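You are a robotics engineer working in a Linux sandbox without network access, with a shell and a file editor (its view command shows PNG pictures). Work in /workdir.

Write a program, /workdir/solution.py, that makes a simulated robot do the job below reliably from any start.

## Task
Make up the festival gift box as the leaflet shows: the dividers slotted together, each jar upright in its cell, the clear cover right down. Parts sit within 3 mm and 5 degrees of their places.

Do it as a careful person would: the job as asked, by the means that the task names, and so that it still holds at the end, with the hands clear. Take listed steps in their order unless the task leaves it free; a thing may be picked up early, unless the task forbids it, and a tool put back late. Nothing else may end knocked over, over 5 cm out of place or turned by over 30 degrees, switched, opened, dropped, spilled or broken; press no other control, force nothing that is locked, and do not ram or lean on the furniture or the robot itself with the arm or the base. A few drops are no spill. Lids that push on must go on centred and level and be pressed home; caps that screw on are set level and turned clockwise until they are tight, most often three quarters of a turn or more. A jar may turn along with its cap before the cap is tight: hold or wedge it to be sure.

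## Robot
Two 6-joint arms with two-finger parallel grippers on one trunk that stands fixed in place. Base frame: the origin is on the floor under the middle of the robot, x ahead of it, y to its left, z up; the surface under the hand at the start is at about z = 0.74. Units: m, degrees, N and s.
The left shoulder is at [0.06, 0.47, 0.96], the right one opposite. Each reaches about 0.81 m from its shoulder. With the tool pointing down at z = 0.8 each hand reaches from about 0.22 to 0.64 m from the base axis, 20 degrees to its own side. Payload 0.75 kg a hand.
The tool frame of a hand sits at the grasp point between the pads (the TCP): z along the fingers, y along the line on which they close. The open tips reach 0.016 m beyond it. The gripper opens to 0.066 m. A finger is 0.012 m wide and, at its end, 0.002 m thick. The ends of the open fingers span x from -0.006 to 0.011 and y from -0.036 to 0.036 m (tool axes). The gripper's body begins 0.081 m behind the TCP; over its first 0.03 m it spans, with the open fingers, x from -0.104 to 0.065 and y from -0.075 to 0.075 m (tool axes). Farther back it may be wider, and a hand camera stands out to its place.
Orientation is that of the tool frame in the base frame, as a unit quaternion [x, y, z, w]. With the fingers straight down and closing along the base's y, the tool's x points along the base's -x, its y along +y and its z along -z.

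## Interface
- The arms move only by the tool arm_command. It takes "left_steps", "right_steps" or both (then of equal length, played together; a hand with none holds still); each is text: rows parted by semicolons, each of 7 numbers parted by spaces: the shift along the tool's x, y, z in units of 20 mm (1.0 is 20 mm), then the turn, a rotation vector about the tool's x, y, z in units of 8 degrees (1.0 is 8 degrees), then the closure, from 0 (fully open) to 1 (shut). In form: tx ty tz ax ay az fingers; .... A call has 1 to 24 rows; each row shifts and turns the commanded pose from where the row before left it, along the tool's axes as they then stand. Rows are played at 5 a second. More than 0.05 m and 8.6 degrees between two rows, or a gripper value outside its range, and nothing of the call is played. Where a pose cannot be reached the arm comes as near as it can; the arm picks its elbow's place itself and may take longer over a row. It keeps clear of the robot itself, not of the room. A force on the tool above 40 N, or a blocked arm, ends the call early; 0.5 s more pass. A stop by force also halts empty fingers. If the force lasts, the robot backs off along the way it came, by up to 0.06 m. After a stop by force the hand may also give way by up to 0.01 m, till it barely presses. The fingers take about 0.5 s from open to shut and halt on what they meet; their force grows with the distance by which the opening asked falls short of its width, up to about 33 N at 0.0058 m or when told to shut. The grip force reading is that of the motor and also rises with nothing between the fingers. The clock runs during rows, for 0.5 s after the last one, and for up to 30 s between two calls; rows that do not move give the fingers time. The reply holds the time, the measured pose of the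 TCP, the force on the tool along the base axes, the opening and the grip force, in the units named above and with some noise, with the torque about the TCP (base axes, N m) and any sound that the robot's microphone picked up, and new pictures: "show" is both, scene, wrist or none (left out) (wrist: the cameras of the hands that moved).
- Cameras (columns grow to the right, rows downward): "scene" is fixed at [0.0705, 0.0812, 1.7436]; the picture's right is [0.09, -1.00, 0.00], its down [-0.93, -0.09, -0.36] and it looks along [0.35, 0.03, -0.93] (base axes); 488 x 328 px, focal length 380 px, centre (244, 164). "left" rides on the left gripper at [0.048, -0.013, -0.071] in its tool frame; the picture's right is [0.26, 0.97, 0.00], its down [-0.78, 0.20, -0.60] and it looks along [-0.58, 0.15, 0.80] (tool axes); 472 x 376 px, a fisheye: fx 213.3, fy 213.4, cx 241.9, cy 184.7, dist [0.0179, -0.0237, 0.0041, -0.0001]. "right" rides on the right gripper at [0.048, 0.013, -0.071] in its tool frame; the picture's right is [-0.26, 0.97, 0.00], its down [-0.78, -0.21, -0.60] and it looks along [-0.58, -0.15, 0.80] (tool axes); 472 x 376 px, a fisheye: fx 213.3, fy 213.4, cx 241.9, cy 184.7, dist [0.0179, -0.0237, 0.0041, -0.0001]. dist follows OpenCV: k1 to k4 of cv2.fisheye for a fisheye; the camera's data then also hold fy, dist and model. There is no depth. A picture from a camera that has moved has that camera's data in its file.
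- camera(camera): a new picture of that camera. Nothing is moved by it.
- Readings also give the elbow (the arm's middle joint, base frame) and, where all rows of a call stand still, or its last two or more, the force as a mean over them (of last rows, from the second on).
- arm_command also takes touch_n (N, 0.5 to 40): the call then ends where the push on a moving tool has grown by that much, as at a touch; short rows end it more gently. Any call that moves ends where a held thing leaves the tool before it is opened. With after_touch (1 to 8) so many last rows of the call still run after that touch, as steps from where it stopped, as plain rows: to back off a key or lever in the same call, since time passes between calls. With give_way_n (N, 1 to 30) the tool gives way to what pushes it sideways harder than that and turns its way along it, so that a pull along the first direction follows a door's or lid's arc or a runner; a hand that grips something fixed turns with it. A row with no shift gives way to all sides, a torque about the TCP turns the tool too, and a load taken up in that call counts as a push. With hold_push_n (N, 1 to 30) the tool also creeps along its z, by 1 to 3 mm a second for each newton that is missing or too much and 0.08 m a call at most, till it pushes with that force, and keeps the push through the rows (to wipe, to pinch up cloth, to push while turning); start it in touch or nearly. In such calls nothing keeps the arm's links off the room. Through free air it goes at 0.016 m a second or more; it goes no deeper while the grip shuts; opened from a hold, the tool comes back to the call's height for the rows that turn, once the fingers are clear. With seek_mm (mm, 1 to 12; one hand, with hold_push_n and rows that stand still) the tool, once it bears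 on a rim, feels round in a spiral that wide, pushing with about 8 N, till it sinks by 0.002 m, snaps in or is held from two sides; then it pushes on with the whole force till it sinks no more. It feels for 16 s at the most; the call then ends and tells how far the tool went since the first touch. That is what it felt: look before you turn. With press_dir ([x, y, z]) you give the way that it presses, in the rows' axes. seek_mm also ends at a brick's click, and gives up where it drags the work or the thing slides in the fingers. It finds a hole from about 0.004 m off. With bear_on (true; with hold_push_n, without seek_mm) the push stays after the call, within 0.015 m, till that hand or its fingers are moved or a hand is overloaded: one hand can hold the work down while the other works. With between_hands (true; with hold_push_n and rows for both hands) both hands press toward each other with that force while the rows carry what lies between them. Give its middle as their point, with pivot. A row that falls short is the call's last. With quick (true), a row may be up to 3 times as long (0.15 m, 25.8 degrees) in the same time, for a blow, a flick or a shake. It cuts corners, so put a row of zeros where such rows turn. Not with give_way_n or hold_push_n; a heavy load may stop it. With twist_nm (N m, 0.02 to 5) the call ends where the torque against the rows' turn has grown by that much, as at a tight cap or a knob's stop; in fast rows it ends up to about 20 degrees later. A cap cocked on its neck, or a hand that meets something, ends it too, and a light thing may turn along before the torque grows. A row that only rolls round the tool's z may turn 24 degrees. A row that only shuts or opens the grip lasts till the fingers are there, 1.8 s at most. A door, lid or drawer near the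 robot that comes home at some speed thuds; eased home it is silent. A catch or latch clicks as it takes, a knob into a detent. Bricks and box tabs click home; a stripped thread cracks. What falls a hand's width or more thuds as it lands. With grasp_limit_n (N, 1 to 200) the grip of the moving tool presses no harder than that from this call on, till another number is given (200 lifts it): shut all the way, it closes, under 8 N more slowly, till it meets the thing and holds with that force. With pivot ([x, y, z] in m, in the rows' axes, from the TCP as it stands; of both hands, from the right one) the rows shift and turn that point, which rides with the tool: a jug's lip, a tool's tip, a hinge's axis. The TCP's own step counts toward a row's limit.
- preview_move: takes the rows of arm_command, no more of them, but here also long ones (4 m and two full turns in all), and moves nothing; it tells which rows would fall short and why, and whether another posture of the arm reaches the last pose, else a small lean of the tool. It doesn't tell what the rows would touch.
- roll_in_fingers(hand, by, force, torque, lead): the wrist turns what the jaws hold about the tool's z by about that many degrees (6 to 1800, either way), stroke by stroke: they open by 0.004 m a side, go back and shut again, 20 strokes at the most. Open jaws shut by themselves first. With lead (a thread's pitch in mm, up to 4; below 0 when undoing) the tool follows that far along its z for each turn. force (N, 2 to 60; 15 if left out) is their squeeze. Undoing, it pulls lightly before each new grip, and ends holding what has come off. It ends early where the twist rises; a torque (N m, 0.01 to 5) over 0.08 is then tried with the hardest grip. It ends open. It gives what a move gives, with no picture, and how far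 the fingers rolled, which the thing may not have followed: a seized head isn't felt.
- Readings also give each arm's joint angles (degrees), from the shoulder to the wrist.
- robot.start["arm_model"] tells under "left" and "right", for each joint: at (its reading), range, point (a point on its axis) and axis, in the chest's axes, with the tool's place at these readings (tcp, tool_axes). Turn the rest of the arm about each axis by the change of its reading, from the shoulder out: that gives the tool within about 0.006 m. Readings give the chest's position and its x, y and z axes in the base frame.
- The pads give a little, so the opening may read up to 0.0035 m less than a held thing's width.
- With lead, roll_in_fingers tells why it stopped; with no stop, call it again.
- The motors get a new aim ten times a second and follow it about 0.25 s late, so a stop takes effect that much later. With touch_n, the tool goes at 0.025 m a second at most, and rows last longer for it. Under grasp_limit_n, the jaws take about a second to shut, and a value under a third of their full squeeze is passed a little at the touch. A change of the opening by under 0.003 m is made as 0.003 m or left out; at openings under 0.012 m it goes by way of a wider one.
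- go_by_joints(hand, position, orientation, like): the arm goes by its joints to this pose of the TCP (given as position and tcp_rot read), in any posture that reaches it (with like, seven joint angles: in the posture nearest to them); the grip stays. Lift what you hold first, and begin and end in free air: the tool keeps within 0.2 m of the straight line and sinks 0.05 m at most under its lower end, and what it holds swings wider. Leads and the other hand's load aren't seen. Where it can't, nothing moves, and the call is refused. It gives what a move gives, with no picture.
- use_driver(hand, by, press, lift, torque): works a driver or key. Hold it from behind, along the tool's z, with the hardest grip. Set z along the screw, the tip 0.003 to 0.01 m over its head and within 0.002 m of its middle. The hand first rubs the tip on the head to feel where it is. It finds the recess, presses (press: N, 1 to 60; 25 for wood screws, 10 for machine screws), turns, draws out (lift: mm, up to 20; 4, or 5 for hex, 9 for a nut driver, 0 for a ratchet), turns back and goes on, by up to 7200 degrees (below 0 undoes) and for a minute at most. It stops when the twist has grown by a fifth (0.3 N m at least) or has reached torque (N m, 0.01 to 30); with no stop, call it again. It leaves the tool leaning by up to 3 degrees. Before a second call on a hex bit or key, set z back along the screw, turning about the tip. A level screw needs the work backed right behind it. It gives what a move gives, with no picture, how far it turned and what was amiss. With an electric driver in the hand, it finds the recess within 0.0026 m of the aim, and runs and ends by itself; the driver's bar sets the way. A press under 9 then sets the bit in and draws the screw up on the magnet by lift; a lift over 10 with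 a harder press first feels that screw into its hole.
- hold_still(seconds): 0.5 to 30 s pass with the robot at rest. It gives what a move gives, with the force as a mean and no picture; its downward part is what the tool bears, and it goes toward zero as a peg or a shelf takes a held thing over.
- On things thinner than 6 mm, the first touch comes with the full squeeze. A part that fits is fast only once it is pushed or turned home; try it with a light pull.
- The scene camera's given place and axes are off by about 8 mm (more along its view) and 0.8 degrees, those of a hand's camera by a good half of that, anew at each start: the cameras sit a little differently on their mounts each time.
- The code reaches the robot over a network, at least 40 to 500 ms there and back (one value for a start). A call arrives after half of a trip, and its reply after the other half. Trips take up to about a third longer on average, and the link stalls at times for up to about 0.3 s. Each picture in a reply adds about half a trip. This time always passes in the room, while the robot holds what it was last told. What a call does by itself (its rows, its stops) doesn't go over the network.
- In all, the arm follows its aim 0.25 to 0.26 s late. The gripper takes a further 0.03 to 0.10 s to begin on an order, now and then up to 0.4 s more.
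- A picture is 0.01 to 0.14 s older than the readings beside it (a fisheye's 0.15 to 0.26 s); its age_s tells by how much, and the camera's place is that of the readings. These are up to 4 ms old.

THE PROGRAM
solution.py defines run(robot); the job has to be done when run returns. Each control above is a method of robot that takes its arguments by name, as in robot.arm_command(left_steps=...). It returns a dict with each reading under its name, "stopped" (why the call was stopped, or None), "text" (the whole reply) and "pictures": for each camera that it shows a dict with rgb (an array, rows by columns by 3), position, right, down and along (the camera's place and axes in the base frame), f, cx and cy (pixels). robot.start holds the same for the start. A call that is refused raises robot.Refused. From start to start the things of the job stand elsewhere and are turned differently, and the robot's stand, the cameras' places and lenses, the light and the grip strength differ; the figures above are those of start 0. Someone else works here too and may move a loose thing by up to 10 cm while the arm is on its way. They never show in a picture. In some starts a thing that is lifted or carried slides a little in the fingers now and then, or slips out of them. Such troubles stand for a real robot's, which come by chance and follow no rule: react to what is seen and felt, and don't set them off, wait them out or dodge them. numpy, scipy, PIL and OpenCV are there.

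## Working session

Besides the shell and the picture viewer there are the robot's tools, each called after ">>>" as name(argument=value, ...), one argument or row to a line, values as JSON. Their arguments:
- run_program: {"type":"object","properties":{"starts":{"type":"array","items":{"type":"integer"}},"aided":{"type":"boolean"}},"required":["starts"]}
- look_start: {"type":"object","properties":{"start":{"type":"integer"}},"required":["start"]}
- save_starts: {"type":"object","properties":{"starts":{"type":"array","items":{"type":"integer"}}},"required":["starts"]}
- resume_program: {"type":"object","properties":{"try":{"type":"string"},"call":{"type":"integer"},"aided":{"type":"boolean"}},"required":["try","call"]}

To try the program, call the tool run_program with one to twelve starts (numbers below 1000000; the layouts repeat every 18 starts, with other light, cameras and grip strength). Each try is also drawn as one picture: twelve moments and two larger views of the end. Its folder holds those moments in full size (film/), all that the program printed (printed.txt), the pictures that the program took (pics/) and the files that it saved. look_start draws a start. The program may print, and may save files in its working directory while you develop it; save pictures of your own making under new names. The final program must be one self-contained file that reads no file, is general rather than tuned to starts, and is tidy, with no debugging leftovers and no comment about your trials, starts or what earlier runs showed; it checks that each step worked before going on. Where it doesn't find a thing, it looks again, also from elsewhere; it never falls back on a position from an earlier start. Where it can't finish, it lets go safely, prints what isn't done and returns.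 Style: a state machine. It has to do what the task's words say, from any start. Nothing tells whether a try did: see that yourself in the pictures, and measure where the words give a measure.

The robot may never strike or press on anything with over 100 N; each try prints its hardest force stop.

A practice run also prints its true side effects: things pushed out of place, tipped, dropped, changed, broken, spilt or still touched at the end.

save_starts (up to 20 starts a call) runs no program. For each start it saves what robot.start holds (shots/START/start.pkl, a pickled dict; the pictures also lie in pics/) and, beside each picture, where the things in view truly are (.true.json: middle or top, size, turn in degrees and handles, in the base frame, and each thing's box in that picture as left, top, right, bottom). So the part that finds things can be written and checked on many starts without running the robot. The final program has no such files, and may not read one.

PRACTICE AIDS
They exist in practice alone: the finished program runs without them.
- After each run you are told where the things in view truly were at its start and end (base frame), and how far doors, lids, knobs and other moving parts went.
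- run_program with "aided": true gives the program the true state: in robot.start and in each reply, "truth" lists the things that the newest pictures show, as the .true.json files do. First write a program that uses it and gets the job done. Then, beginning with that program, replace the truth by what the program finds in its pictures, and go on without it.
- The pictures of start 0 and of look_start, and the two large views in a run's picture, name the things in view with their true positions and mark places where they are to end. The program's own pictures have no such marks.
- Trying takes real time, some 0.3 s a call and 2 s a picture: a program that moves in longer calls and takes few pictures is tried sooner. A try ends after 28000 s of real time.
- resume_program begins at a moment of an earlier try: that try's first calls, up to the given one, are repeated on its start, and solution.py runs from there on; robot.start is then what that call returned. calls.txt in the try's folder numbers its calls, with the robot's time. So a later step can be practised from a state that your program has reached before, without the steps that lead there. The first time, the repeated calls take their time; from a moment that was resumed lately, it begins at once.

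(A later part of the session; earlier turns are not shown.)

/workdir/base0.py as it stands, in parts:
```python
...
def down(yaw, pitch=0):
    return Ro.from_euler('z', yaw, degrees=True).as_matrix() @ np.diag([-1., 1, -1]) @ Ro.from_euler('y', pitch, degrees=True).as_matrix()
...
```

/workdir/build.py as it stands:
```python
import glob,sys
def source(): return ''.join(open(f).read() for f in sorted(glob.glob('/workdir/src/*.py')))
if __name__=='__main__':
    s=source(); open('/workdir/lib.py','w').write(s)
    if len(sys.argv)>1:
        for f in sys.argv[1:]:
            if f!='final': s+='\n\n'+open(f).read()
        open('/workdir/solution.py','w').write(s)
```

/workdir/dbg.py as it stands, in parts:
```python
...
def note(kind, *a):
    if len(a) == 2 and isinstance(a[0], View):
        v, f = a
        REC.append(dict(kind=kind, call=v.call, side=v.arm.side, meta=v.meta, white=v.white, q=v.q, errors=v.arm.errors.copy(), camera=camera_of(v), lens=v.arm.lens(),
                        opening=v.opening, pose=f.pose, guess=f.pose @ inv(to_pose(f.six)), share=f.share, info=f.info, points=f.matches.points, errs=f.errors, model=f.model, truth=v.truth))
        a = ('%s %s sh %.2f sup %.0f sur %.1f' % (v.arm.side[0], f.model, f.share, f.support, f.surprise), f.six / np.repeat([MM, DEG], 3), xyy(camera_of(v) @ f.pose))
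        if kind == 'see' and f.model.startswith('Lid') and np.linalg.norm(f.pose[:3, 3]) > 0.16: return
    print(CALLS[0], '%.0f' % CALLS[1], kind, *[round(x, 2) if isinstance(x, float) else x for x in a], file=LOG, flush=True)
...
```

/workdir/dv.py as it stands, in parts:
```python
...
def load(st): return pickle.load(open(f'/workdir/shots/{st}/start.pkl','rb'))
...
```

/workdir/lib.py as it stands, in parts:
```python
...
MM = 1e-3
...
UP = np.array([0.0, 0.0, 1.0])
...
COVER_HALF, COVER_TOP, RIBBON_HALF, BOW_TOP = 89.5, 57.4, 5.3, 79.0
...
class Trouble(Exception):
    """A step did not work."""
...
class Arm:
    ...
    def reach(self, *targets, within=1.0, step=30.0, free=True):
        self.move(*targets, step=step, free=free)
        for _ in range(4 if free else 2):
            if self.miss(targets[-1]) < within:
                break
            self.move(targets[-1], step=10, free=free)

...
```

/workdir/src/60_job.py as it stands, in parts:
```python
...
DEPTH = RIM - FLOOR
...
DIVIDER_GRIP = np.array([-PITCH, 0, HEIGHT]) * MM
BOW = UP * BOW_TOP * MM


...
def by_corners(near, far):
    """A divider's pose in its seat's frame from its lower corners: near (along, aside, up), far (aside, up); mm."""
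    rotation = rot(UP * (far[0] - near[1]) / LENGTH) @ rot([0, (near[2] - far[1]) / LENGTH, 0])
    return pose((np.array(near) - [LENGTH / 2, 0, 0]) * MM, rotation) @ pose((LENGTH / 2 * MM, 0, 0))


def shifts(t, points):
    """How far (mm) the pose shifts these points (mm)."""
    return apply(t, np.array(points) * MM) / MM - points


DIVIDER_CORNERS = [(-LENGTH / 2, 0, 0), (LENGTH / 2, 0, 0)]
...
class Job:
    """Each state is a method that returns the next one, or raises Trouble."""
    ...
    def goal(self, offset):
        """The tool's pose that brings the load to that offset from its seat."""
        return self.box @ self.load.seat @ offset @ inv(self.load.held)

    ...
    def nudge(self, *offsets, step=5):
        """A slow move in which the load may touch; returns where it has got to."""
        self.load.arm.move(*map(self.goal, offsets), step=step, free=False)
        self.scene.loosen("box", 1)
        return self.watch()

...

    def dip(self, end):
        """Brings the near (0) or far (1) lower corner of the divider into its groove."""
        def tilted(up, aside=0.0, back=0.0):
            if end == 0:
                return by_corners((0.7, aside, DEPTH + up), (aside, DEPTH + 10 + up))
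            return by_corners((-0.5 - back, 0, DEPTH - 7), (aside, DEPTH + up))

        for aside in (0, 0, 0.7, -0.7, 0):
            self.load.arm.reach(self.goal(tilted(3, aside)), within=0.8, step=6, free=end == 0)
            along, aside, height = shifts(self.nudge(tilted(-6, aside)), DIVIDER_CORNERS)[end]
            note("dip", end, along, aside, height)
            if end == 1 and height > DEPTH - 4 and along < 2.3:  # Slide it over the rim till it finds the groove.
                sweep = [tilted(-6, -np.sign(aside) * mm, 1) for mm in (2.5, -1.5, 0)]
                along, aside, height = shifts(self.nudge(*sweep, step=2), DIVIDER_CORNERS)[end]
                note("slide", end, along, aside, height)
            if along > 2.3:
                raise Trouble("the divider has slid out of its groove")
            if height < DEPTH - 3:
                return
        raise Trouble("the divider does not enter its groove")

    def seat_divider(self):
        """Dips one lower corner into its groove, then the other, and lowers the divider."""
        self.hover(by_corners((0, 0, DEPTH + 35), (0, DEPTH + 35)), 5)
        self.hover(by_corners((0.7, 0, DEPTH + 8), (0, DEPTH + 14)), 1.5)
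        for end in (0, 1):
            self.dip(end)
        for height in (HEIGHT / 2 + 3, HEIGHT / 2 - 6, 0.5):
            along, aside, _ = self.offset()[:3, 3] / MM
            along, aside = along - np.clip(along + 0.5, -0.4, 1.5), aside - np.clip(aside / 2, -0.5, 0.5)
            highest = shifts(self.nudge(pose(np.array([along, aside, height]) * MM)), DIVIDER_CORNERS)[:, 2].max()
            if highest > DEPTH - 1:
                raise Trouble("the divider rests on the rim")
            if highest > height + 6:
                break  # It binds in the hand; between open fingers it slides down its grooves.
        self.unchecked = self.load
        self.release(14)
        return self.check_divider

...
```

>>> run_program(
  starts=[15,6,50,104,33,14],
  aided=true,
)

```text
start 15: the program ran to its end; ended at 449 s after 245 calls; force stops 0; side effects: none; picture: runs/020_start15/film.png
truly, at the start (base frame, m): gift box middle [0.517, 0.046, 0.757], turned -86.0 degrees; card divider middle [0.335, -0.219, 0.764], turned -95.0 degrees; card divider middle [0.369, -0.222, 0.764], turned -95.0 degrees; card divider middle [0.404, -0.224, 0.764], turned -95.0 degrees; card divider middle [0.439, -0.227, 0.764], turned -95.0 degrees; aloo sev jar middle [0.466, 0.291, 0.77], turned -118.0 degrees; ratlami sev jar middle [0.538, 0.354, 0.77], turned -81.0 degrees; aloo sev jar middle [0.402, 0.363, 0.77], turned -94.0 degrees; ratlami sev jar middle [0.394, 0.227, 0.77], turned -107.0 degrees; gathiya jar middle [0.53, 0.219, 0.77], turned -70.0 degrees; ratlami sev jar middle [0.534, 0.287, 0.77], turned -83.0 degrees; aloo sev jar middle [0.398, 0.295, 0.77], turned -96.0 degrees; ratlami sev jar middle [0.462, 0.223, 0.77],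 turned -109.0 degrees; aloo sev jar middle [0.47, 0.359, 0.77], turned -72.0 degrees; clear cover middle [0.557, -0.237, 0.789], turned -95.0 degrees; divider board middle [0.484, -0.231, 0.749], turned -95.0 degrees
truly, at the end (base frame, m): 
Setback: the divider has slid out of its groove
Not done: the pink jar is not in its place in cell (0, 0); the orange jar is not in its place in cell (0, -1); the orange jar is not in its place in cell (1, 0); the orange jar is not in its place in cell (-1, 0); the orange jar is not in its place in cell (0, 1); the blue jar is not in its place in cell (1, -1); the blue jar is not in its place in cell (-1, -1); the blue jar is not in its place in cell (1, 1); the blue jar is not in its place in cell (-1, 1); the cover is not right down
real 669 cpu 51

start 6: the program ran to its end; ended at 508 s after 266 calls; force stops 0; side effects: none; picture: runs/020_start6/film.png
truly, at the start (base frame, m): gift box middle [0.498, 0.037, 0.757], turned -17.0 degrees; card divider middle [0.284, -0.246, 0.764], turned -89.0 degrees; card divider middle [0.319, -0.245, 0.764], turned -89.0 degrees; card divider middle [0.354, -0.245, 0.764], turned -89.0 degrees; card divider middle [0.389, -0.244, 0.764], turned -89.0 degrees; aloo sev jar middle [0.426, 0.3, 0.77], turned -115.0 degrees; ratlami sev jar middle [0.494, 0.368, 0.77], turned -78.0 degrees; aloo sev jar middle [0.358, 0.368, 0.77], turned -91.0 degrees; ratlami sev jar middle [0.358, 0.232, 0.77], turned -104.0 degrees; gathiya jar middle [0.494, 0.232, 0.77], turned -67.0 degrees; ratlami sev jar middle [0.494, 0.3, 0.77], turned -80.0 degrees; aloo sev jar middle [0.358, 0.3, 0.77], turned -93.0 degrees; ratlami sev jar middle [0.426, 0.232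, 0.77], turned -106.0 degrees; aloo sev jar middle [0.426, 0.368, 0.77], turned -69.0 degrees; clear cover middle [0.507, -0.243, 0.789], turned -89.0 degrees; divider board middle [0.434, -0.244, 0.749], turned -89.0 degrees
truly, at the end (base frame, m): gift box middle [0.365, 0.034, 0.757], turned 0.0 degrees; card divider middle [0.365, 0.06, 0.759], turned 180.0 degrees; card divider middle [0.365, 0.007, 0.759], turned 180.0 degrees; card divider middle [0.338, 0.034, 0.759], turned -90.0 degrees; card divider middle [0.391, 0.034, 0.759], turned -90.0 degrees; aloo sev jar middle [0.426, 0.3, 0.77], turned -115.0 degrees; ratlami sev jar middle [0.494, 0.368, 0.77], turned -78.0 degrees; aloo sev jar middle [0.358, 0.368, 0.77], turned -91.0 degrees; ratlami sev jar middle [0.358, 0.232, 0.77], turned -104.0 degrees; gathiya jar middle [0.494, 0.232, 0.77], turned -67.0 degrees; ratlami sev jar middle [0.494, 0.3, 0.77], turned -80.0 degrees; aloo sev jar middle [0.358, 0.3, 0.77], turned -93.0 degrees; ratlami sev jar middle [0.426, 0.232, 0.77], turned -106.0 degrees; aloo sev jar middle [0.426, 0.368, 0.77], turned -69.0 degrees; clear cover middle [0.509, -0.243, 0.789], turned -89.0 degrees; divider board middle [0.433, -0.244, 0.749], turned -89.0 degrees
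Setback: a thing is not where it was
Setback: the divider does not enter its groove
Not done: the pink jar is not in its place in cell (0, 0); the orange jar is not in its place in cell (0, -1); the orange jar is not in its place in cell (1, 0); the orange jar is not in its place in cell (-1, 0); the orange jar is not in its place in cell (0, 1); the blue jar is not in its place in cell (1, -1); the blue jar is not in its place in cell (-1, -1); the blue jar is not in its place in cell (1, 1); the blue jar is not in its place in cell (-1, 1); the cover is not right down
real 816 cpu 126

start 50: the program ran to its end; ended at 397 s after 193 calls; force stops 0; side effects: none; picture: runs/020_start50/film.png
truly, at the start (base frame, m): gift box middle [0.493, 0.009, 0.757], turned -91.0 degrees; card divider middle [0.268, -0.236, 0.764], turned -86.0 degrees; card divider middle [0.302, -0.233, 0.764], turned -86.0 degrees; card divider middle [0.337, -0.231, 0.764], turned -86.0 degrees; card divider middle [0.372, -0.228, 0.764], turned -86.0 degrees; aloo sev jar middle [0.402, 0.293, 0.77], turned -115.0 degrees; ratlami sev jar middle [0.471, 0.361, 0.77], turned -78.0 degrees; aloo sev jar middle [0.335, 0.361, 0.77], turned -91.0 degrees; ratlami sev jar middle [0.334, 0.225, 0.77], turned -104.0 degrees; gathiya jar middle [0.469, 0.213, 0.77], turned -82.0 degrees; ratlami sev jar middle [0.47, 0.293, 0.77], turned -80.0 degrees; aloo sev jar middle [0.334, 0.293, 0.77], turned -93.0 degrees; ratlami sev jar middle [0.402, 0.225, 0.77], turned -106.0 degrees; aloo sev jar middle [0.403, 0.361, 0.77], turned -69.0 degrees; clear cover middle [0.54, -0.306, 0.787], turned 88.0 degrees; jar tray middle [0.402, 0.293, 0.746], turned -90.0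 degrees
truly, at the end (base frame, m): 
Not done: the pink jar is not in its place in cell (0, 0); the orange jar is not in its place in cell (0, -1); the orange jar is not in its place in cell (1, 0); the orange jar is not in its place in cell (-1, 0); the orange jar is not in its place in cell (0, 1); the blue jar is not in its place in cell (1, -1); the blue jar is not in its place in cell (-1, -1); the blue jar is not in its place in cell (1, 1); the blue jar is not in its place in cell (-1, 1); the cover is not right down
real 570 cpu 41

start 104: the program ran to its end; ended at 384 s after 242 calls; force stops 0; side effects: none; picture: runs/020_start104/film.png
truly, at the start (base frame, m): gift box middle [0.493, 0.009, 0.757], turned -91.0 degrees; card divider middle [0.268, -0.236, 0.764], turned -86.0 degrees; card divider middle [0.302, -0.233, 0.764], turned -86.0 degrees; card divider middle [0.337, -0.231, 0.764], turned -86.0 degrees; card divider middle [0.372, -0.228, 0.764], turned -86.0 degrees; aloo sev jar middle [0.402, 0.293, 0.77], turned -115.0 degrees; ratlami sev jar middle [0.471, 0.361, 0.77], turned -78.0 degrees; aloo sev jar middle [0.335, 0.361, 0.77], turned -91.0 degrees; ratlami sev jar middle [0.334, 0.225, 0.77], turned -104.0 degrees; gathiya jar middle [0.469, 0.213, 0.77], turned -82.0 degrees; ratlami sev jar middle [0.47, 0.293, 0.77], turned -80.0 degrees; aloo sev jar middle [0.334, 0.293, 0.77], turned -93.0 degrees; ratlami sev jar middle [0.402, 0.225, 0.77], turned -106.0 degrees; aloo sev jar middle [0.403, 0.361, 0.77], turned -69.0 degrees; clear cover middle [0.54, -0.306, 0.787], turned 88.0 degrees; jar tray middle [0.402, 0.293, 0.746], turned -90.0 degrees
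truly, at the end (base frame, m): 
Not done: the pink jar is not in its place in cell (0, 0); the orange jar is not in its place in cell (0, -1); the orange jar is not in its place in cell (1, 0); the orange jar is not in its place in cell (-1, 0); the orange jar is not in its place in cell (0, 1); the blue jar is not in its place in cell (1, -1); the blue jar is not in its place in cell (-1, -1); the blue jar is not in its place in cell (1, 1); the blue jar is not in its place in cell (-1, 1); the cover is not right down
real 593 cpu 48

start 33: the program ran to its end; ended at 336 s after 210 calls; force stops 0; side effects: none; picture: runs/020_start33/film.png
truly, at the start (base frame, m): gift box middle [0.517, 0.046, 0.757], turned -86.0 degrees; card divider middle [0.335, -0.219, 0.764], turned -95.0 degrees; card divider middle [0.37, -0.222, 0.764], turned -95.0 degrees; card divider middle [0.404, -0.224, 0.764], turned -95.0 degrees; card divider middle [0.439, -0.227, 0.764], turned -95.0 degrees; aloo sev jar middle [0.466, 0.291, 0.77], turned -118.0 degrees; ratlami sev jar middle [0.538, 0.355, 0.77], turned -81.0 degrees; aloo sev jar middle [0.402, 0.363, 0.77], turned -94.0 degrees; ratlami sev jar middle [0.394, 0.227, 0.77], turned -107.0 degrees; gathiya jar middle [0.53, 0.219, 0.77], turned -70.0 degrees; ratlami sev jar middle [0.534, 0.287, 0.77], turned -83.0 degrees; aloo sev jar middle [0.398, 0.295, 0.77], turned -96.0 degrees; ratlami sev jar middle [0.462, 0.223, 0.77], turned -109.0 degrees; aloo sev jar middle [0.47, 0.359, 0.77], turned -72.0 degrees; clear cover middle [0.557, -0.236, 0.789], turned -95.0 degrees; jar tray middle [0.466, 0.291, 0.746], turned -93.0 degrees
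truly, at the end (base frame, m): gift box middle [0.417, 0.053, 0.757], turned -76.0 degrees; card divider middle [0.411, 0.079, 0.759], turned -166.0 degrees; card divider middle [0.424, 0.028, 0.759], turned -166.0 degrees; card divider middle [0.392, 0.047, 0.759], turned -76.0 degrees; card divider middle [0.443, 0.06, 0.759], turned -76.0 degrees; aloo sev jar middle [0.466, 0.291, 0.77], turned -118.0 degrees; ratlami sev jar middle [0.538, 0.355, 0.77], turned -81.0 degrees; aloo sev jar middle [0.402, 0.363, 0.77], turned -94.0 degrees; ratlami sev jar middle [0.394, 0.227, 0.77], turned -107.0 degrees; gathiya jar middle [0.53, 0.219, 0.77], turned -70.0 degrees; ratlami sev jar middle [0.534, 0.287, 0.77], turned -83.0 degrees; aloo sev jar middle [0.398, 0.295, 0.77], turned -96.0 degrees; ratlami sev jar middle [0.462, 0.223, 0.77], turned -109.0 degrees; aloo sev jar middle [0.47, 0.359, 0.77], turned -72.0 degrees; clear cover middle [0.562, -0.235, 0.789], turned -93.0 degrees; divider board middle [0.483, -0.231, 0.749], turned -95.0 degrees
Not done: the pink jar is not in its place in cell (0, 0); the orange jar is not in its place in cell (0, -1); the orange jar is not in its place in cell (1, 0); the orange jar is not in its place in cell (-1, 0); the orange jar is not in its place in cell (0, 1); the blue jar is not in its place in cell (1, -1); the blue jar is not in its place in cell (-1, -1); the blue jar is not in its place in cell (1, 1); the blue jar is not in its place in cell (-1, 1); the cover is not right down
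real 496 cpu 44

start 14: the program ran to its end; ended at 318 s after 198 calls; force stops 0; side effects: none; picture: runs/020_start14/film.png
truly, at the start (base frame, m): gift box middle [0.493, 0.009, 0.757], turned -91.0 degrees; card divider middle [0.268, -0.236, 0.764], turned -86.0 degrees; card divider middle [0.302, -0.233, 0.764], turned -86.0 degrees; card divider middle [0.337, -0.231, 0.764], turned -86.0 degrees; card divider middle [0.372, -0.228, 0.764], turned -86.0 degrees; aloo sev jar middle [0.402, 0.293, 0.77], turned -115.0 degrees; ratlami sev jar middle [0.471, 0.361, 0.77], turned -78.0 degrees; aloo sev jar middle [0.335, 0.361, 0.77], turned -91.0 degrees; ratlami sev jar middle [0.334, 0.225, 0.77], turned -104.0 degrees; gathiya jar middle [0.469, 0.213, 0.77], turned -82.0 degrees; ratlami sev jar middle [0.47, 0.293, 0.77], turned -80.0 degrees; aloo sev jar middle [0.334, 0.293, 0.77], turned -93.0 degrees; ratlami sev jar middle [0.402, 0.225, 0.77], turned -106.0 degrees; aloo sev jar middle [0.403, 0.361, 0.77], turned -69.0 degrees; clear cover middle [0.54, -0.306, 0.787], turned 88.0 degrees; jar tray middle [0.402, 0.293, 0.746], turned -90.0 degrees
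truly, at the end (base frame, m): gift box middle [0.331, 0.042, 0.757], turned -87.0 degrees; card divider middle [0.33, 0.069, 0.759], turned -178.0 degrees; card divider middle [0.333, 0.016, 0.759], turned -177.0 degrees; card divider middle [0.305, 0.041, 0.759], turned -87.0 degrees; card divider middle [0.358, 0.044, 0.759], turned -87.0 degrees; aloo sev jar middle [0.402, 0.293, 0.77], turned -115.0 degrees; ratlami sev jar middle [0.471, 0.361, 0.77], turned -78.0 degrees; aloo sev jar middle [0.335, 0.361, 0.77], turned -91.0 degrees; ratlami sev jar middle [0.334, 0.225, 0.77], turned -104.0 degrees; gathiya jar middle [0.469, 0.213, 0.77], turned -82.0 degrees; ratlami sev jar middle [0.47, 0.293, 0.77], turned -80.0 degrees; aloo sev jar middle [0.334, 0.293, 0.77], turned -93.0 degrees; ratlami sev jar middle [0.402, 0.225, 0.77], turned -106.0 degrees; aloo sev jar middle [0.403, 0.361, 0.77], turned -69.0 degrees; clear cover middle [0.539, -0.307, 0.787], turned 88.0 degrees; divider board middle [0.416, -0.225, 0.749], turned -86.0 degrees
Not done: the pink jar is not in its place in cell (0, 0); the orange jar is not in its place in cell (0, -1); the orange jar is not in its place in cell (1, 0); the orange jar is not in its place in cell (-1, 0); the orange jar is not in its place in cell (0, 1); the blue jar is not in its place in cell (1, -1); the blue jar is not in its place in cell (-1, -1); the blue jar is not in its place in cell (1, 1); the blue jar is not in its place in cell (-1, 1); the cover is not right down
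real 463 cpu 37
```

```bash
cd /workdir && for r in runs/020_start*; do echo $r; grep " dip \| slide \|TROUBLE\| divider \|placed" $r/log.txt | awk '{ if ($3=="dip"||$3=="slide") printf "%s%s(%.1f,%.1f,%.1f) ", substr($3,1,1),$4,$5,$6,$7; else if ($3=="divider") printf "\n  [%s %s]: ",$1,$4; else if ($3=="TROUBLE") printf "TROUBLE(%s) ", $7; }'; echo; done
```

```text
runs/020_start104

  [28 right]: d0(0.5,-0.2,22.3) d1(-0.4,0.4,27.6) s1(-0.6,-0.6,25.4) 
  [72 right]: d0(1.0,0.2,24.1) d1(0.4,1.6,29.3) s1(-0.1,0.6,28.2) d1(-0.2,1.7,29.6) s1(-0.7,-0.2,27.6) d1(-0.9,1.7,29.5) s1(-0.9,-0.9,26.5) 
  [127 right]: d0(0.7,0.1,24.6) d1(1.7,-0.7,29.8) s1(-0.4,0.7,25.1) 
  [169 right]: d0(1.8,0.5,24.5) d1(0.6,-0.7,30.4) s1(0.1,0.2,28.4) d1(1.2,-0.8,29.7) s1(1.3,-2.1,31.2) d1(0.9,-0.5,28.6) s1(0.1,-0.5,27.5) d1(0.5,-1.7,29.2) s1(0.5,-1.4,30.2) d1(2.0,-1.1,31.6) s1(-0.1,0.1,23.0) 
runs/020_start14

  [31 right]: d0(-0.2,-0.6,24.8) d1(-0.1,-1.2,21.0) 
  [74 right]: d0(1.6,0.6,24.3) d1(0.2,0.6,28.1) s1(-0.6,-0.7,24.6) 
  [114 right]: d0(0.9,-0.2,23.4) d1(-0.7,-0.3,23.5) 
  [149 right]: d0(1.5,-0.1,24.9) d1(0.2,-1.5,31.5) s1(-0.8,0.2,25.8) 
runs/020_start15

  [27 right]: d0(0.6,0.3,25.7) d1(0.9,1.3,28.3) s1(0.5,0.2,27.8) d1(0.3,2.1,27.6) s1(0.7,-0.0,29.2) d1(0.9,3.0,30.6) s1(3.1,1.0,27.9) TROUBLE(slid) d0(-0.8,-0.7,23.2) d1(-0.2,1.9,27.7) s1(0.7,-1.2,26.3) 
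  [109 right]: d0(-0.6,0.2,24.3) d1(-0.1,1.3,29.7) s1(-0.8,0.4,28.2) d1(-0.5,0.6,28.3) s1(-1.4,-0.4,26.4) 
  [160 right]: d0(0.5,-0.4,23.3) d1(0.4,-1.4,24.4) 
  [200 right]: d0(1.1,-0.0,25.4) d1(-0.9,-1.1,20.9) 
runs/020_start33

  [29 right]: d0(-0.8,-0.5,20.4) d1(-0.9,-0.9,23.9) 
  [73 right]: d0(1.7,0.5,25.9) d1(0.7,-0.1,27.6) s1(0.8,0.3,28.5) d1(1.2,1.4,28.4) s1(-0.7,-0.5,25.2) 
  [125 right]: d0(-0.4,-0.4,21.7) d1(1.3,-1.5,28.5) s1(-1.2,-1.1,26.5) 
  [168 right]: d0(1.1,0.4,24.8) d1(-0.6,0.5,26.4) s1(-0.9,0.7,24.2) 
runs/020_start50

  [29 right]: d0(0.2,0.5,24.9) d1(0.5,0.1,23.5) 
  [70 right]: d0(0.4,-0.1,23.4) d1(-0.8,-0.1,24.5) 
  [108 right]: d0(0.4,0.1,23.7) d1(0.3,-1.8,31.2) s1(-0.1,-1.3,30.9) d1(1.3,-0.4,28.8) s1(-0.4,-0.2,25.7) 
  [159 right]: d0(0.6,-0.2,24.6) d1(0.2,0.4,23.7) 
runs/020_start6
TROUBLE(not) 
  [36 right]: d0(1.3,-0.3,22.9) d1(-0.5,-0.6,24.0) 
  [82 right]: d0(-0.4,0.5,22.8) d1(1.4,0.8,29.1) s1(-0.6,0.0,27.8) d1(1.0,1.5,29.3) s1(-0.7,0.5,28.1) d1(1.0,2.7,30.1) s1(1.1,1.8,29.3) d1(1.3,-0.3,29.1) s1(1.1,2.5,30.8) d1(0.5,0.6,29.4) s1(0.6,0.6,29.1) TROUBLE(not) d0(0.8,0.8,29.7) d0(0.7,0.1,21.8) d1(-1.4,-0.9,21.9) 
  [182 right]: d0(1.7,-0.7,23.6) d1(-0.6,0.0,22.4) 
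  [225 right]: d0(1.8,0.8,22.4) d1(-0.5,-0.1,22.0) 
```

```bash
cd /workdir && python3 - <<'E'
p='src/60_job.py'; s=open(p).read()
old=s[s.index("    def dip(self, end):"):s.index("    def seat_divider(self):")]
new='''    def dip(self, end):
        """Brings the near (0) or far (1) lower corner of the divider into its groove, weaving across the mouth."""
        def tilted(up, aside):
            if end == 0:
                return by_corners((0.7, aside / 2, DEPTH + up), (aside / 2, DEPTH + 10 + up))
            return by_corners((-1.3, 0, DEPTH - 7), (aside, DEPTH + up))

        side = 1
        for attempt in range(6):
            if attempt % 2 == 0:
                self.load.arm.reach(self.goal(tilted(3, 0)), within=0.8, step=6, free=end == 0)
            weave = ((0.5, -1.5), (-1.5, 1.5), (-3.5, -1.5), (-5.5, 1), (-7, 0)) if end or attempt else ((-5.5, 0),)
            offset = self.nudge(*(tilted(up, side * aside) for up, aside in weave), step=2)
            along, aside, height = shifts(offset, DIVIDER_CORNERS)[end]
            note("dip", end, along, aside, height)
            if along > 2.3:
                raise Trouble("the divider has slid out of its groove")
            if height < DEPTH - 3:
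                return
            side = np.sign(aside)
        raise Trouble("the divider does not enter its groove")

'''
s=s.replace(old,new); open(p,'w').write(s)
E
cat > d4.sh <<'E'
for r in runs/$1_start*; do echo -n $r; grep " dip \| slide \|TROUBLE\| divider \|placed" $r/log.txt | awk '{ if ($3=="dip"||$3=="slide") printf "%s%s(%.1f,%.1f,%.1f) ", substr($3,1,1),$4,$5,$6,$7; else if ($3=="divider") printf "\n  [%s %s]: ",$1,$4; else if ($3=="TROUBLE") printf "TROUBLE(%s %s) ", $7,$8; }'; echo; done
E
cat > only_div.py <<'E'
Job.fetch_jar = lambda s: None
Job.undone = lambda s: [] if len(s.seated) == 4 else ["dividers"]
E
python3 build.py dbg.py only_div.py
```

```text
(no output)
```

>>> run_program(
  starts=[15,6,50,104,33,14],
  aided=true,
)

```text
start 15: the program ran to its end; ended at 370 s after 194 calls; force stops 0; side effects: none; picture: runs/021_start15/film.png
truly, at the start (base frame, m): gift box middle [0.517, 0.046, 0.757], turned -86.0 degrees; card divider middle [0.335, -0.219, 0.764], turned -95.0 degrees; card divider middle [0.369, -0.222, 0.764], turned -95.0 degrees; card divider middle [0.404, -0.224, 0.764], turned -95.0 degrees; card divider middle [0.439, -0.227, 0.764], turned -95.0 degrees; aloo sev jar middle [0.466, 0.291, 0.77], turned -118.0 degrees; ratlami sev jar middle [0.538, 0.354, 0.77], turned -81.0 degrees; aloo sev jar middle [0.402, 0.363, 0.77], turned -94.0 degrees; ratlami sev jar middle [0.394, 0.227, 0.77], turned -107.0 degrees; gathiya jar middle [0.53, 0.219, 0.77], turned -70.0 degrees; ratlami sev jar middle [0.534, 0.287, 0.77], turned -83.0 degrees; aloo sev jar middle [0.398, 0.295, 0.77], turned -96.0 degrees; ratlami sev jar middle [0.462, 0.223, 0.77], turned -109.0 degrees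; aloo sev jar middle [0.47, 0.359, 0.77], turned -72.0 degrees; clear cover middle [0.557, -0.237, 0.789], turned -95.0 degrees; divider board middle [0.484, -0.231, 0.749], turned -95.0 degrees
truly, at the end (base frame, m): gift box middle [0.405, 0.036, 0.757], turned -83.0 degrees; card divider middle [0.402, 0.062, 0.759], turned -173.0 degrees; card divider middle [0.408, 0.01, 0.759], turned -173.0 degrees; card divider middle [0.378, 0.033, 0.759], turned -83.0 degrees; card divider middle [0.431, 0.04, 0.759], turned -83.0 degrees; aloo sev jar middle [0.466, 0.291, 0.77], turned -118.0 degrees; ratlami sev jar middle [0.538, 0.354, 0.77], turned -81.0 degrees; aloo sev jar middle [0.402, 0.363, 0.77], turned -94.0 degrees; ratlami sev jar middle [0.394, 0.227, 0.77], turned -107.0 degrees; gathiya jar middle [0.53, 0.219, 0.77], turned -70.0 degrees; ratlami sev jar middle [0.534, 0.287, 0.77], turned -83.0 degrees; aloo sev jar middle [0.398, 0.295, 0.77], turned -96.0 degrees; ratlami sev jar middle [0.462, 0.223, 0.77], turned -109.0 degrees; aloo sev jar middle [0.47, 0.359, 0.77], turned -72.0 degrees; clear cover middle [0.56, -0.236, 0.789], turned -94.0 degrees; divider board middle [0.484, -0.231, 0.749], turned -95.0 degrees
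The gift box is made up.
real 505 cpu 32

start 6: the program ran to its end; ended at 388 s after 209 calls; force stops 0; side effects: none; picture: runs/021_start6/film.png
truly, at the start (base frame, m): gift box middle [0.498, 0.037, 0.757], turned -17.0 degrees; card divider middle [0.284, -0.246, 0.764], turned -89.0 degrees; card divider middle [0.319, -0.245, 0.764], turned -89.0 degrees; card divider middle [0.354, -0.245, 0.764], turned -89.0 degrees; card divider middle [0.389, -0.244, 0.764], turned -89.0 degrees; aloo sev jar middle [0.426, 0.3, 0.77], turned -115.0 degrees; ratlami sev jar middle [0.494, 0.368, 0.77], turned -78.0 degrees; aloo sev jar middle [0.358, 0.368, 0.77], turned -91.0 degrees; ratlami sev jar middle [0.358, 0.232, 0.77], turned -104.0 degrees; gathiya jar middle [0.494, 0.232, 0.77], turned -67.0 degrees; ratlami sev jar middle [0.494, 0.3, 0.77], turned -80.0 degrees; aloo sev jar middle [0.358, 0.3, 0.77], turned -93.0 degrees; ratlami sev jar middle [0.426, 0.232, 0.77], turned -106.0 degrees; aloo sev jar middle [0.426, 0.368, 0.77], turned -69.0 degrees; clear cover middle [0.507, -0.243, 0.789], turned -89.0 degrees; divider board middle [0.434, -0.244, 0.749], turned -89.0 degrees
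truly, at the end (base frame, m): gift box middle [0.383, 0.05, 0.757], turned 8.0 degrees; card divider middle [0.38, 0.076, 0.759], turned -172.0 degrees; card divider middle [0.387, 0.023, 0.759], turned -172.0 degrees; card divider middle [0.357, 0.046, 0.759], turned -82.0 degrees; card divider middle [0.409, 0.053, 0.759], turned -83.0 degrees; aloo sev jar middle [0.426, 0.3, 0.77], turned -115.0 degrees; ratlami sev jar middle [0.494, 0.368, 0.77], turned -78.0 degrees; aloo sev jar middle [0.358, 0.368, 0.77], turned -91.0 degrees; ratlami sev jar middle [0.358, 0.232, 0.77], turned -104.0 degrees; gathiya jar middle [0.494, 0.232, 0.77], turned -67.0 degrees; ratlami sev jar middle [0.494, 0.3, 0.77], turned -80.0 degrees; aloo sev jar middle [0.358, 0.3, 0.77], turned -93.0 degrees; ratlami sev jar middle [0.426, 0.232, 0.77], turned -106.0 degrees; aloo sev jar middle [0.426, 0.368, 0.77], turned -69.0 degrees; clear cover middle [0.507, -0.243, 0.789], turned -89.0 degrees; divider board middle [0.433, -0.244, 0.749], turned -89.0 degrees
The gift box is made up.
real 584 cpu 71

start 50: the program ran to its end; ended at 374 s after 179 calls; force stops 0; side effects: none; picture: runs/021_start50/film.png
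truly, at the start (base frame, m): gift box middle [0.493, 0.009, 0.757], turned -91.0 degrees; card divider middle [0.268, -0.236, 0.764], turned -86.0 degrees; card divider middle [0.302, -0.233, 0.764], turned -86.0 degrees; card divider middle [0.337, -0.231, 0.764], turned -86.0 degrees; card divider middle [0.372, -0.228, 0.764], turned -86.0 degrees; aloo sev jar middle [0.402, 0.293, 0.77], turned -115.0 degrees; ratlami sev jar middle [0.471, 0.361, 0.77], turned -78.0 degrees; aloo sev jar middle [0.335, 0.361, 0.77], turned -91.0 degrees; ratlami sev jar middle [0.334, 0.225, 0.77], turned -104.0 degrees; gathiya jar middle [0.469, 0.213, 0.77], turned -82.0 degrees; ratlami sev jar middle [0.47, 0.293, 0.77], turned -80.0 degrees; aloo sev jar middle [0.334, 0.293, 0.77], turned -93.0 degrees; ratlami sev jar middle [0.402, 0.225, 0.77], turned -106.0 degrees; aloo sev jar middle [0.403, 0.361, 0.77], turned -69.0 degrees; clear cover middle [0.54, -0.306, 0.787], turned 88.0 degrees; jar tray middle [0.402, 0.293, 0.746], turned -90.0 degrees
truly, at the end (base frame, m): gift box middle [0.333, 0.036, 0.757], turned -89.0 degrees; card divider middle [0.332, 0.063, 0.759], turned -179.0 degrees; card divider middle [0.333, 0.01, 0.759], turned -179.0 degrees; card divider middle [0.306, 0.036, 0.759], turned -89.0 degrees; card divider middle [0.359, 0.037, 0.759], turned -89.0 degrees; aloo sev jar middle [0.402, 0.293, 0.77], turned -115.0 degrees; ratlami sev jar middle [0.471, 0.361, 0.77], turned -78.0 degrees; aloo sev jar middle [0.335, 0.361, 0.77], turned -91.0 degrees; ratlami sev jar middle [0.334, 0.225, 0.77], turned -104.0 degrees; gathiya jar middle [0.469, 0.213, 0.77], turned -82.0 degrees; ratlami sev jar middle [0.47, 0.293, 0.77],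 turned -80.0 degrees; aloo sev jar middle [0.334, 0.293, 0.77], turned -93.0 degrees; ratlami sev jar middle [0.402, 0.225, 0.77], turned -106.0 degrees; aloo sev jar middle [0.403, 0.361, 0.77], turned -69.0 degrees; clear cover middle [0.54, -0.306, 0.787], turned 88.0 degrees; divider board middle [0.417, -0.225, 0.749], turned -86.0 degrees
The gift box is made up.
real 502 cpu 30

start 104: the program ran to its end; ended at 342 s after 208 calls; force stops 0; side effects: none; picture: runs/021_start104/film.png
truly, at the start (base frame, m): gift box middle [0.493, 0.009, 0.757], turned -91.0 degrees; card divider middle [0.268, -0.236, 0.764], turned -86.0 degrees; card divider middle [0.302, -0.233, 0.764], turned -86.0 degrees; card divider middle [0.337, -0.231, 0.764], turned -86.0 degrees; card divider middle [0.372, -0.228, 0.764], turned -86.0 degrees; aloo sev jar middle [0.402, 0.293, 0.77], turned -115.0 degrees; ratlami sev jar middle [0.471, 0.361, 0.77], turned -78.0 degrees; aloo sev jar middle [0.335, 0.361, 0.77], turned -91.0 degrees; ratlami sev jar middle [0.334, 0.225, 0.77], turned -104.0 degrees; gathiya jar middle [0.469, 0.213, 0.77], turned -82.0 degrees; ratlami sev jar middle [0.47, 0.293, 0.77], turned -80.0 degrees; aloo sev jar middle [0.334, 0.293, 0.77], turned -93.0 degrees; ratlami sev jar middle [0.402, 0.225, 0.77], turned -106.0 degrees; aloo sev jar middle [0.403, 0.361, 0.77], turned -69.0 degrees; clear cover middle [0.54, -0.306, 0.787], turned 88.0 degrees; jar tray middle [0.402, 0.293, 0.746], turned -90.0 degrees
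truly, at the end (base frame, m): gift box middle [0.339, 0.038, 0.757], turned -88.0 degrees; card divider middle [0.338, 0.065, 0.759], turned -178.0 degrees; card divider middle [0.34, 0.012, 0.759], turned -178.0 degrees; card divider middle [0.313, 0.037, 0.759], turned -88.0 degrees; card divider middle [0.365, 0.04, 0.759], turned -88.0 degrees; aloo sev jar middle [0.402, 0.293, 0.77], turned -115.0 degrees; ratlami sev jar middle [0.471, 0.361, 0.77], turned -78.0 degrees; aloo sev jar middle [0.335, 0.361, 0.77], turned -91.0 degrees; ratlami sev jar middle [0.334, 0.225, 0.77], turned -104.0 degrees; gathiya jar middle [0.469, 0.213, 0.77], turned -82.0 degrees; ratlami sev jar middle [0.47, 0.293, 0.77], turned -80.0 degrees; aloo sev jar middle [0.334, 0.293, 0.77], turned -93.0 degrees; ratlami sev jar middle [0.402, 0.225, 0.77], turned -106.0 degrees; aloo sev jar middle [0.403, 0.361, 0.77], turned -69.0 degrees; clear cover middle [0.54, -0.306, 0.787], turned 88.0 degrees; divider board middle [0.418, -0.225, 0.749], turned -86.0 degrees
Setback: a thing is not where it was
Setback: the divider has slid out of its groove
The gift box is made up.
real 483 cpu 32

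start 33: the program ran to its end; ended at 306 s after 186 calls; force stops 0; side effects: none; picture: runs/021_start33/film.png
truly, at the start (base frame, m): gift box middle [0.517, 0.046, 0.757], turned -86.0 degrees; card divider middle [0.335, -0.219, 0.764], turned -95.0 degrees; card divider middle [0.37, -0.222, 0.764], turned -95.0 degrees; card divider middle [0.404, -0.224, 0.764], turned -95.0 degrees; card divider middle [0.439, -0.227, 0.764], turned -95.0 degrees; aloo sev jar middle [0.466, 0.291, 0.77], turned -118.0 degrees; ratlami sev jar middle [0.538, 0.355, 0.77], turned -81.0 degrees; aloo sev jar middle [0.402, 0.363, 0.77], turned -94.0 degrees; ratlami sev jar middle [0.394, 0.227, 0.77], turned -107.0 degrees; gathiya jar middle [0.53, 0.219, 0.77], turned -70.0 degrees; ratlami sev jar middle [0.534, 0.287, 0.77], turned -83.0 degrees; aloo sev jar middle [0.398, 0.295, 0.77], turned -96.0 degrees; ratlami sev jar middle [0.462, 0.223, 0.77], turned -109.0 degrees; aloo sev jar middle [0.47, 0.359, 0.77], turned -72.0 degrees; clear cover middle [0.557, -0.236, 0.789], turned -95.0 degrees; jar tray middle [0.466, 0.291, 0.746], turned -93.0 degrees
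truly, at the end (base frame, m): 
The gift box is made up.
real 435 cpu 31

start 14: the program ran to its end; ended at 313 s after 191 calls; force stops 0; side effects: none; picture: runs/021_start14/film.png
truly, at the start (base frame, m): gift box middle [0.493, 0.009, 0.757], turned -91.0 degrees; card divider middle [0.268, -0.236, 0.764], turned -86.0 degrees; card divider middle [0.302, -0.233, 0.764], turned -86.0 degrees; card divider middle [0.337, -0.231, 0.764], turned -86.0 degrees; card divider middle [0.372, -0.228, 0.764], turned -86.0 degrees; aloo sev jar middle [0.402, 0.293, 0.77], turned -115.0 degrees; ratlami sev jar middle [0.471, 0.361, 0.77], turned -78.0 degrees; aloo sev jar middle [0.335, 0.361, 0.77], turned -91.0 degrees; ratlami sev jar middle [0.334, 0.225, 0.77], turned -104.0 degrees; gathiya jar middle [0.469, 0.213, 0.77], turned -82.0 degrees; ratlami sev jar middle [0.47, 0.293, 0.77], turned -80.0 degrees; aloo sev jar middle [0.334, 0.293, 0.77], turned -93.0 degrees; ratlami sev jar middle [0.402, 0.225, 0.77], turned -106.0 degrees; aloo sev jar middle [0.403, 0.361, 0.77], turned -69.0 degrees; clear cover middle [0.54, -0.306, 0.787], turned 88.0 degrees; jar tray middle [0.402, 0.293, 0.746], turned -90.0 degrees
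truly, at the end (base frame, m): 
The gift box is made up.
real 444 cpu 28
```

```bash
cd /workdir && sh d4.sh 021
```

```text
runs/021_start104TROUBLE(not where) 
  [35 right]: d0(-0.6,-0.7,24.3) d1(0.2,-1.0,26.3) 
  [78 right]: d0(0.5,-0.2,23.8) d1(-0.3,-0.6,22.6) 
  [122 right]: d0(-0.4,0.1,23.4) d1(-0.1,-0.1,23.7) 
  [159 right]: d0(2.1,0.0,28.5) d0(4.5,-2.2,25.8) TROUBLE(slid out) d0(-0.3,0.9,24.0) d1(0.5,0.8,26.4) 
runs/021_start14
  [27 right]: d0(-0.8,-0.2,23.1) d1(-1.7,0.4,20.1) 
  [72 right]: d0(0.3,0.9,23.6) d1(0.1,-0.1,20.6) 
  [116 right]: d0(-0.2,-0.1,25.9) d1(0.1,-2.1,30.1) d1(-1.1,-0.1,20.4) 
  [156 right]: d0(0.7,-0.2,23.3) d1(-0.6,0.1,20.6) 
runs/021_start15
  [27 right]: d0(1.1,0.2,24.1) d1(-0.2,-0.2,25.1) 
  [72 right]: d0(2.2,-0.7,26.0) d1(2.1,1.1,30.5) d1(-0.8,-0.7,23.3) 
  [117 right]: d0(1.9,0.2,26.6) d1(1.0,-0.6,25.6) 
  [157 right]: d0(1.2,-0.3,24.9) d1(1.3,0.5,25.1) 
runs/021_start33
  [27 right]: d0(-0.4,-0.5,22.6) d1(-0.3,-0.8,24.2) 
  [68 right]: d0(-0.2,0.7,23.7) d1(-0.7,0.3,23.8) 
  [109 right]: d0(1.3,-0.8,24.1) d1(-0.3,1.1,21.9) 
  [148 right]: d0(0.6,0.5,25.4) d1(-0.6,-0.2,24.6) 
runs/021_start50
  [27 right]: d0(0.5,-0.5,21.4) d1(-0.0,0.2,25.3) 
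  [66 right]: d0(-0.2,0.9,24.0) d1(-0.8,0.3,24.7) 
  [105 right]: d0(0.8,0.0,27.6) d0(2.0,-1.0,24.8) d1(-0.5,0.1,23.1) 
  [145 right]: d0(0.6,-0.1,23.7) d1(-0.7,0.5,19.9) 
runs/021_start6
  [29 right]: d0(1.4,0.2,28.8) d0(1.1,0.1,27.4) d0(0.2,-0.1,25.9) d1(0.0,-1.2,22.5) 
  [84 right]: d0(1.8,-0.3,22.0) d1(-0.1,0.3,24.8) 
  [127 right]: d0(0.6,-0.7,24.1) d1(-0.9,-0.4,21.1) 
  [166 right]: d0(-0.2,-0.2,26.1) d1(-0.1,-0.3,28.8) d1(-0.2,-0.4,26.1) 
```

```bash
cd /workdir && python3 - <<'E'
p='src/60_job.py'; s=open(p).read()
old=s[s.index("    def dip(self, end):"):s.index("    def seat_divider(self):")]
new='''    def dip(self, far):
        """Brings the near or the far lower corner of the divider into its groove; the far one weaves its way down."""
        def tilted(up, aside):
            if far:
                return by_corners((-1.3, 0, DEPTH - 7), (aside, DEPTH + up))
            return by_corners((0.7, aside, DEPTH + up), (aside, DEPTH + 10 + up))

        side = 1
        for attempt in range(6):
            if not far or attempt % 2 == 0:
                self.load.arm.reach(self.goal(tilted(3, 0)), within=0.8, step=6, free=not far)
            way = WEAVE if far else [(-5.5, 0 if attempt < 2 else -0.6)]
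            offset = self.nudge(*(tilted(up, side * aside) for up, aside in way), step=2 if far else 5)
            along, aside, height = shifts(offset, DIVIDER_CORNERS)[int(far)]
            note("dip", int(far), along, aside, height)
            if along > 2.3:
                raise Trouble("the divider has slid out of its groove")
            if height < DEPTH - 3:
                return
            side = np.sign(aside)
        raise Trouble("the divider does not enter its groove")

'''
s=s.replace(old,new)
s=s.replace('''        for end in (0, 1):
            self.dip(end)
''','''        self.dip(far=False)
        self.dip(far=True)
''')
s=s.replace('''BOW = UP * BOW_TOP * MM
''','''WEAVE = ((0.5, -1.5), (-1.5, 1.5), (-3.5, -1.5), (-5.5, 1), (-7, 0))  # mm over the rim, mm aside
BOW = UP * BOW_TOP * MM
''')
open(p,'w').write(s)
E
python3 build.py dbg.py
```

```text
(no output)
```

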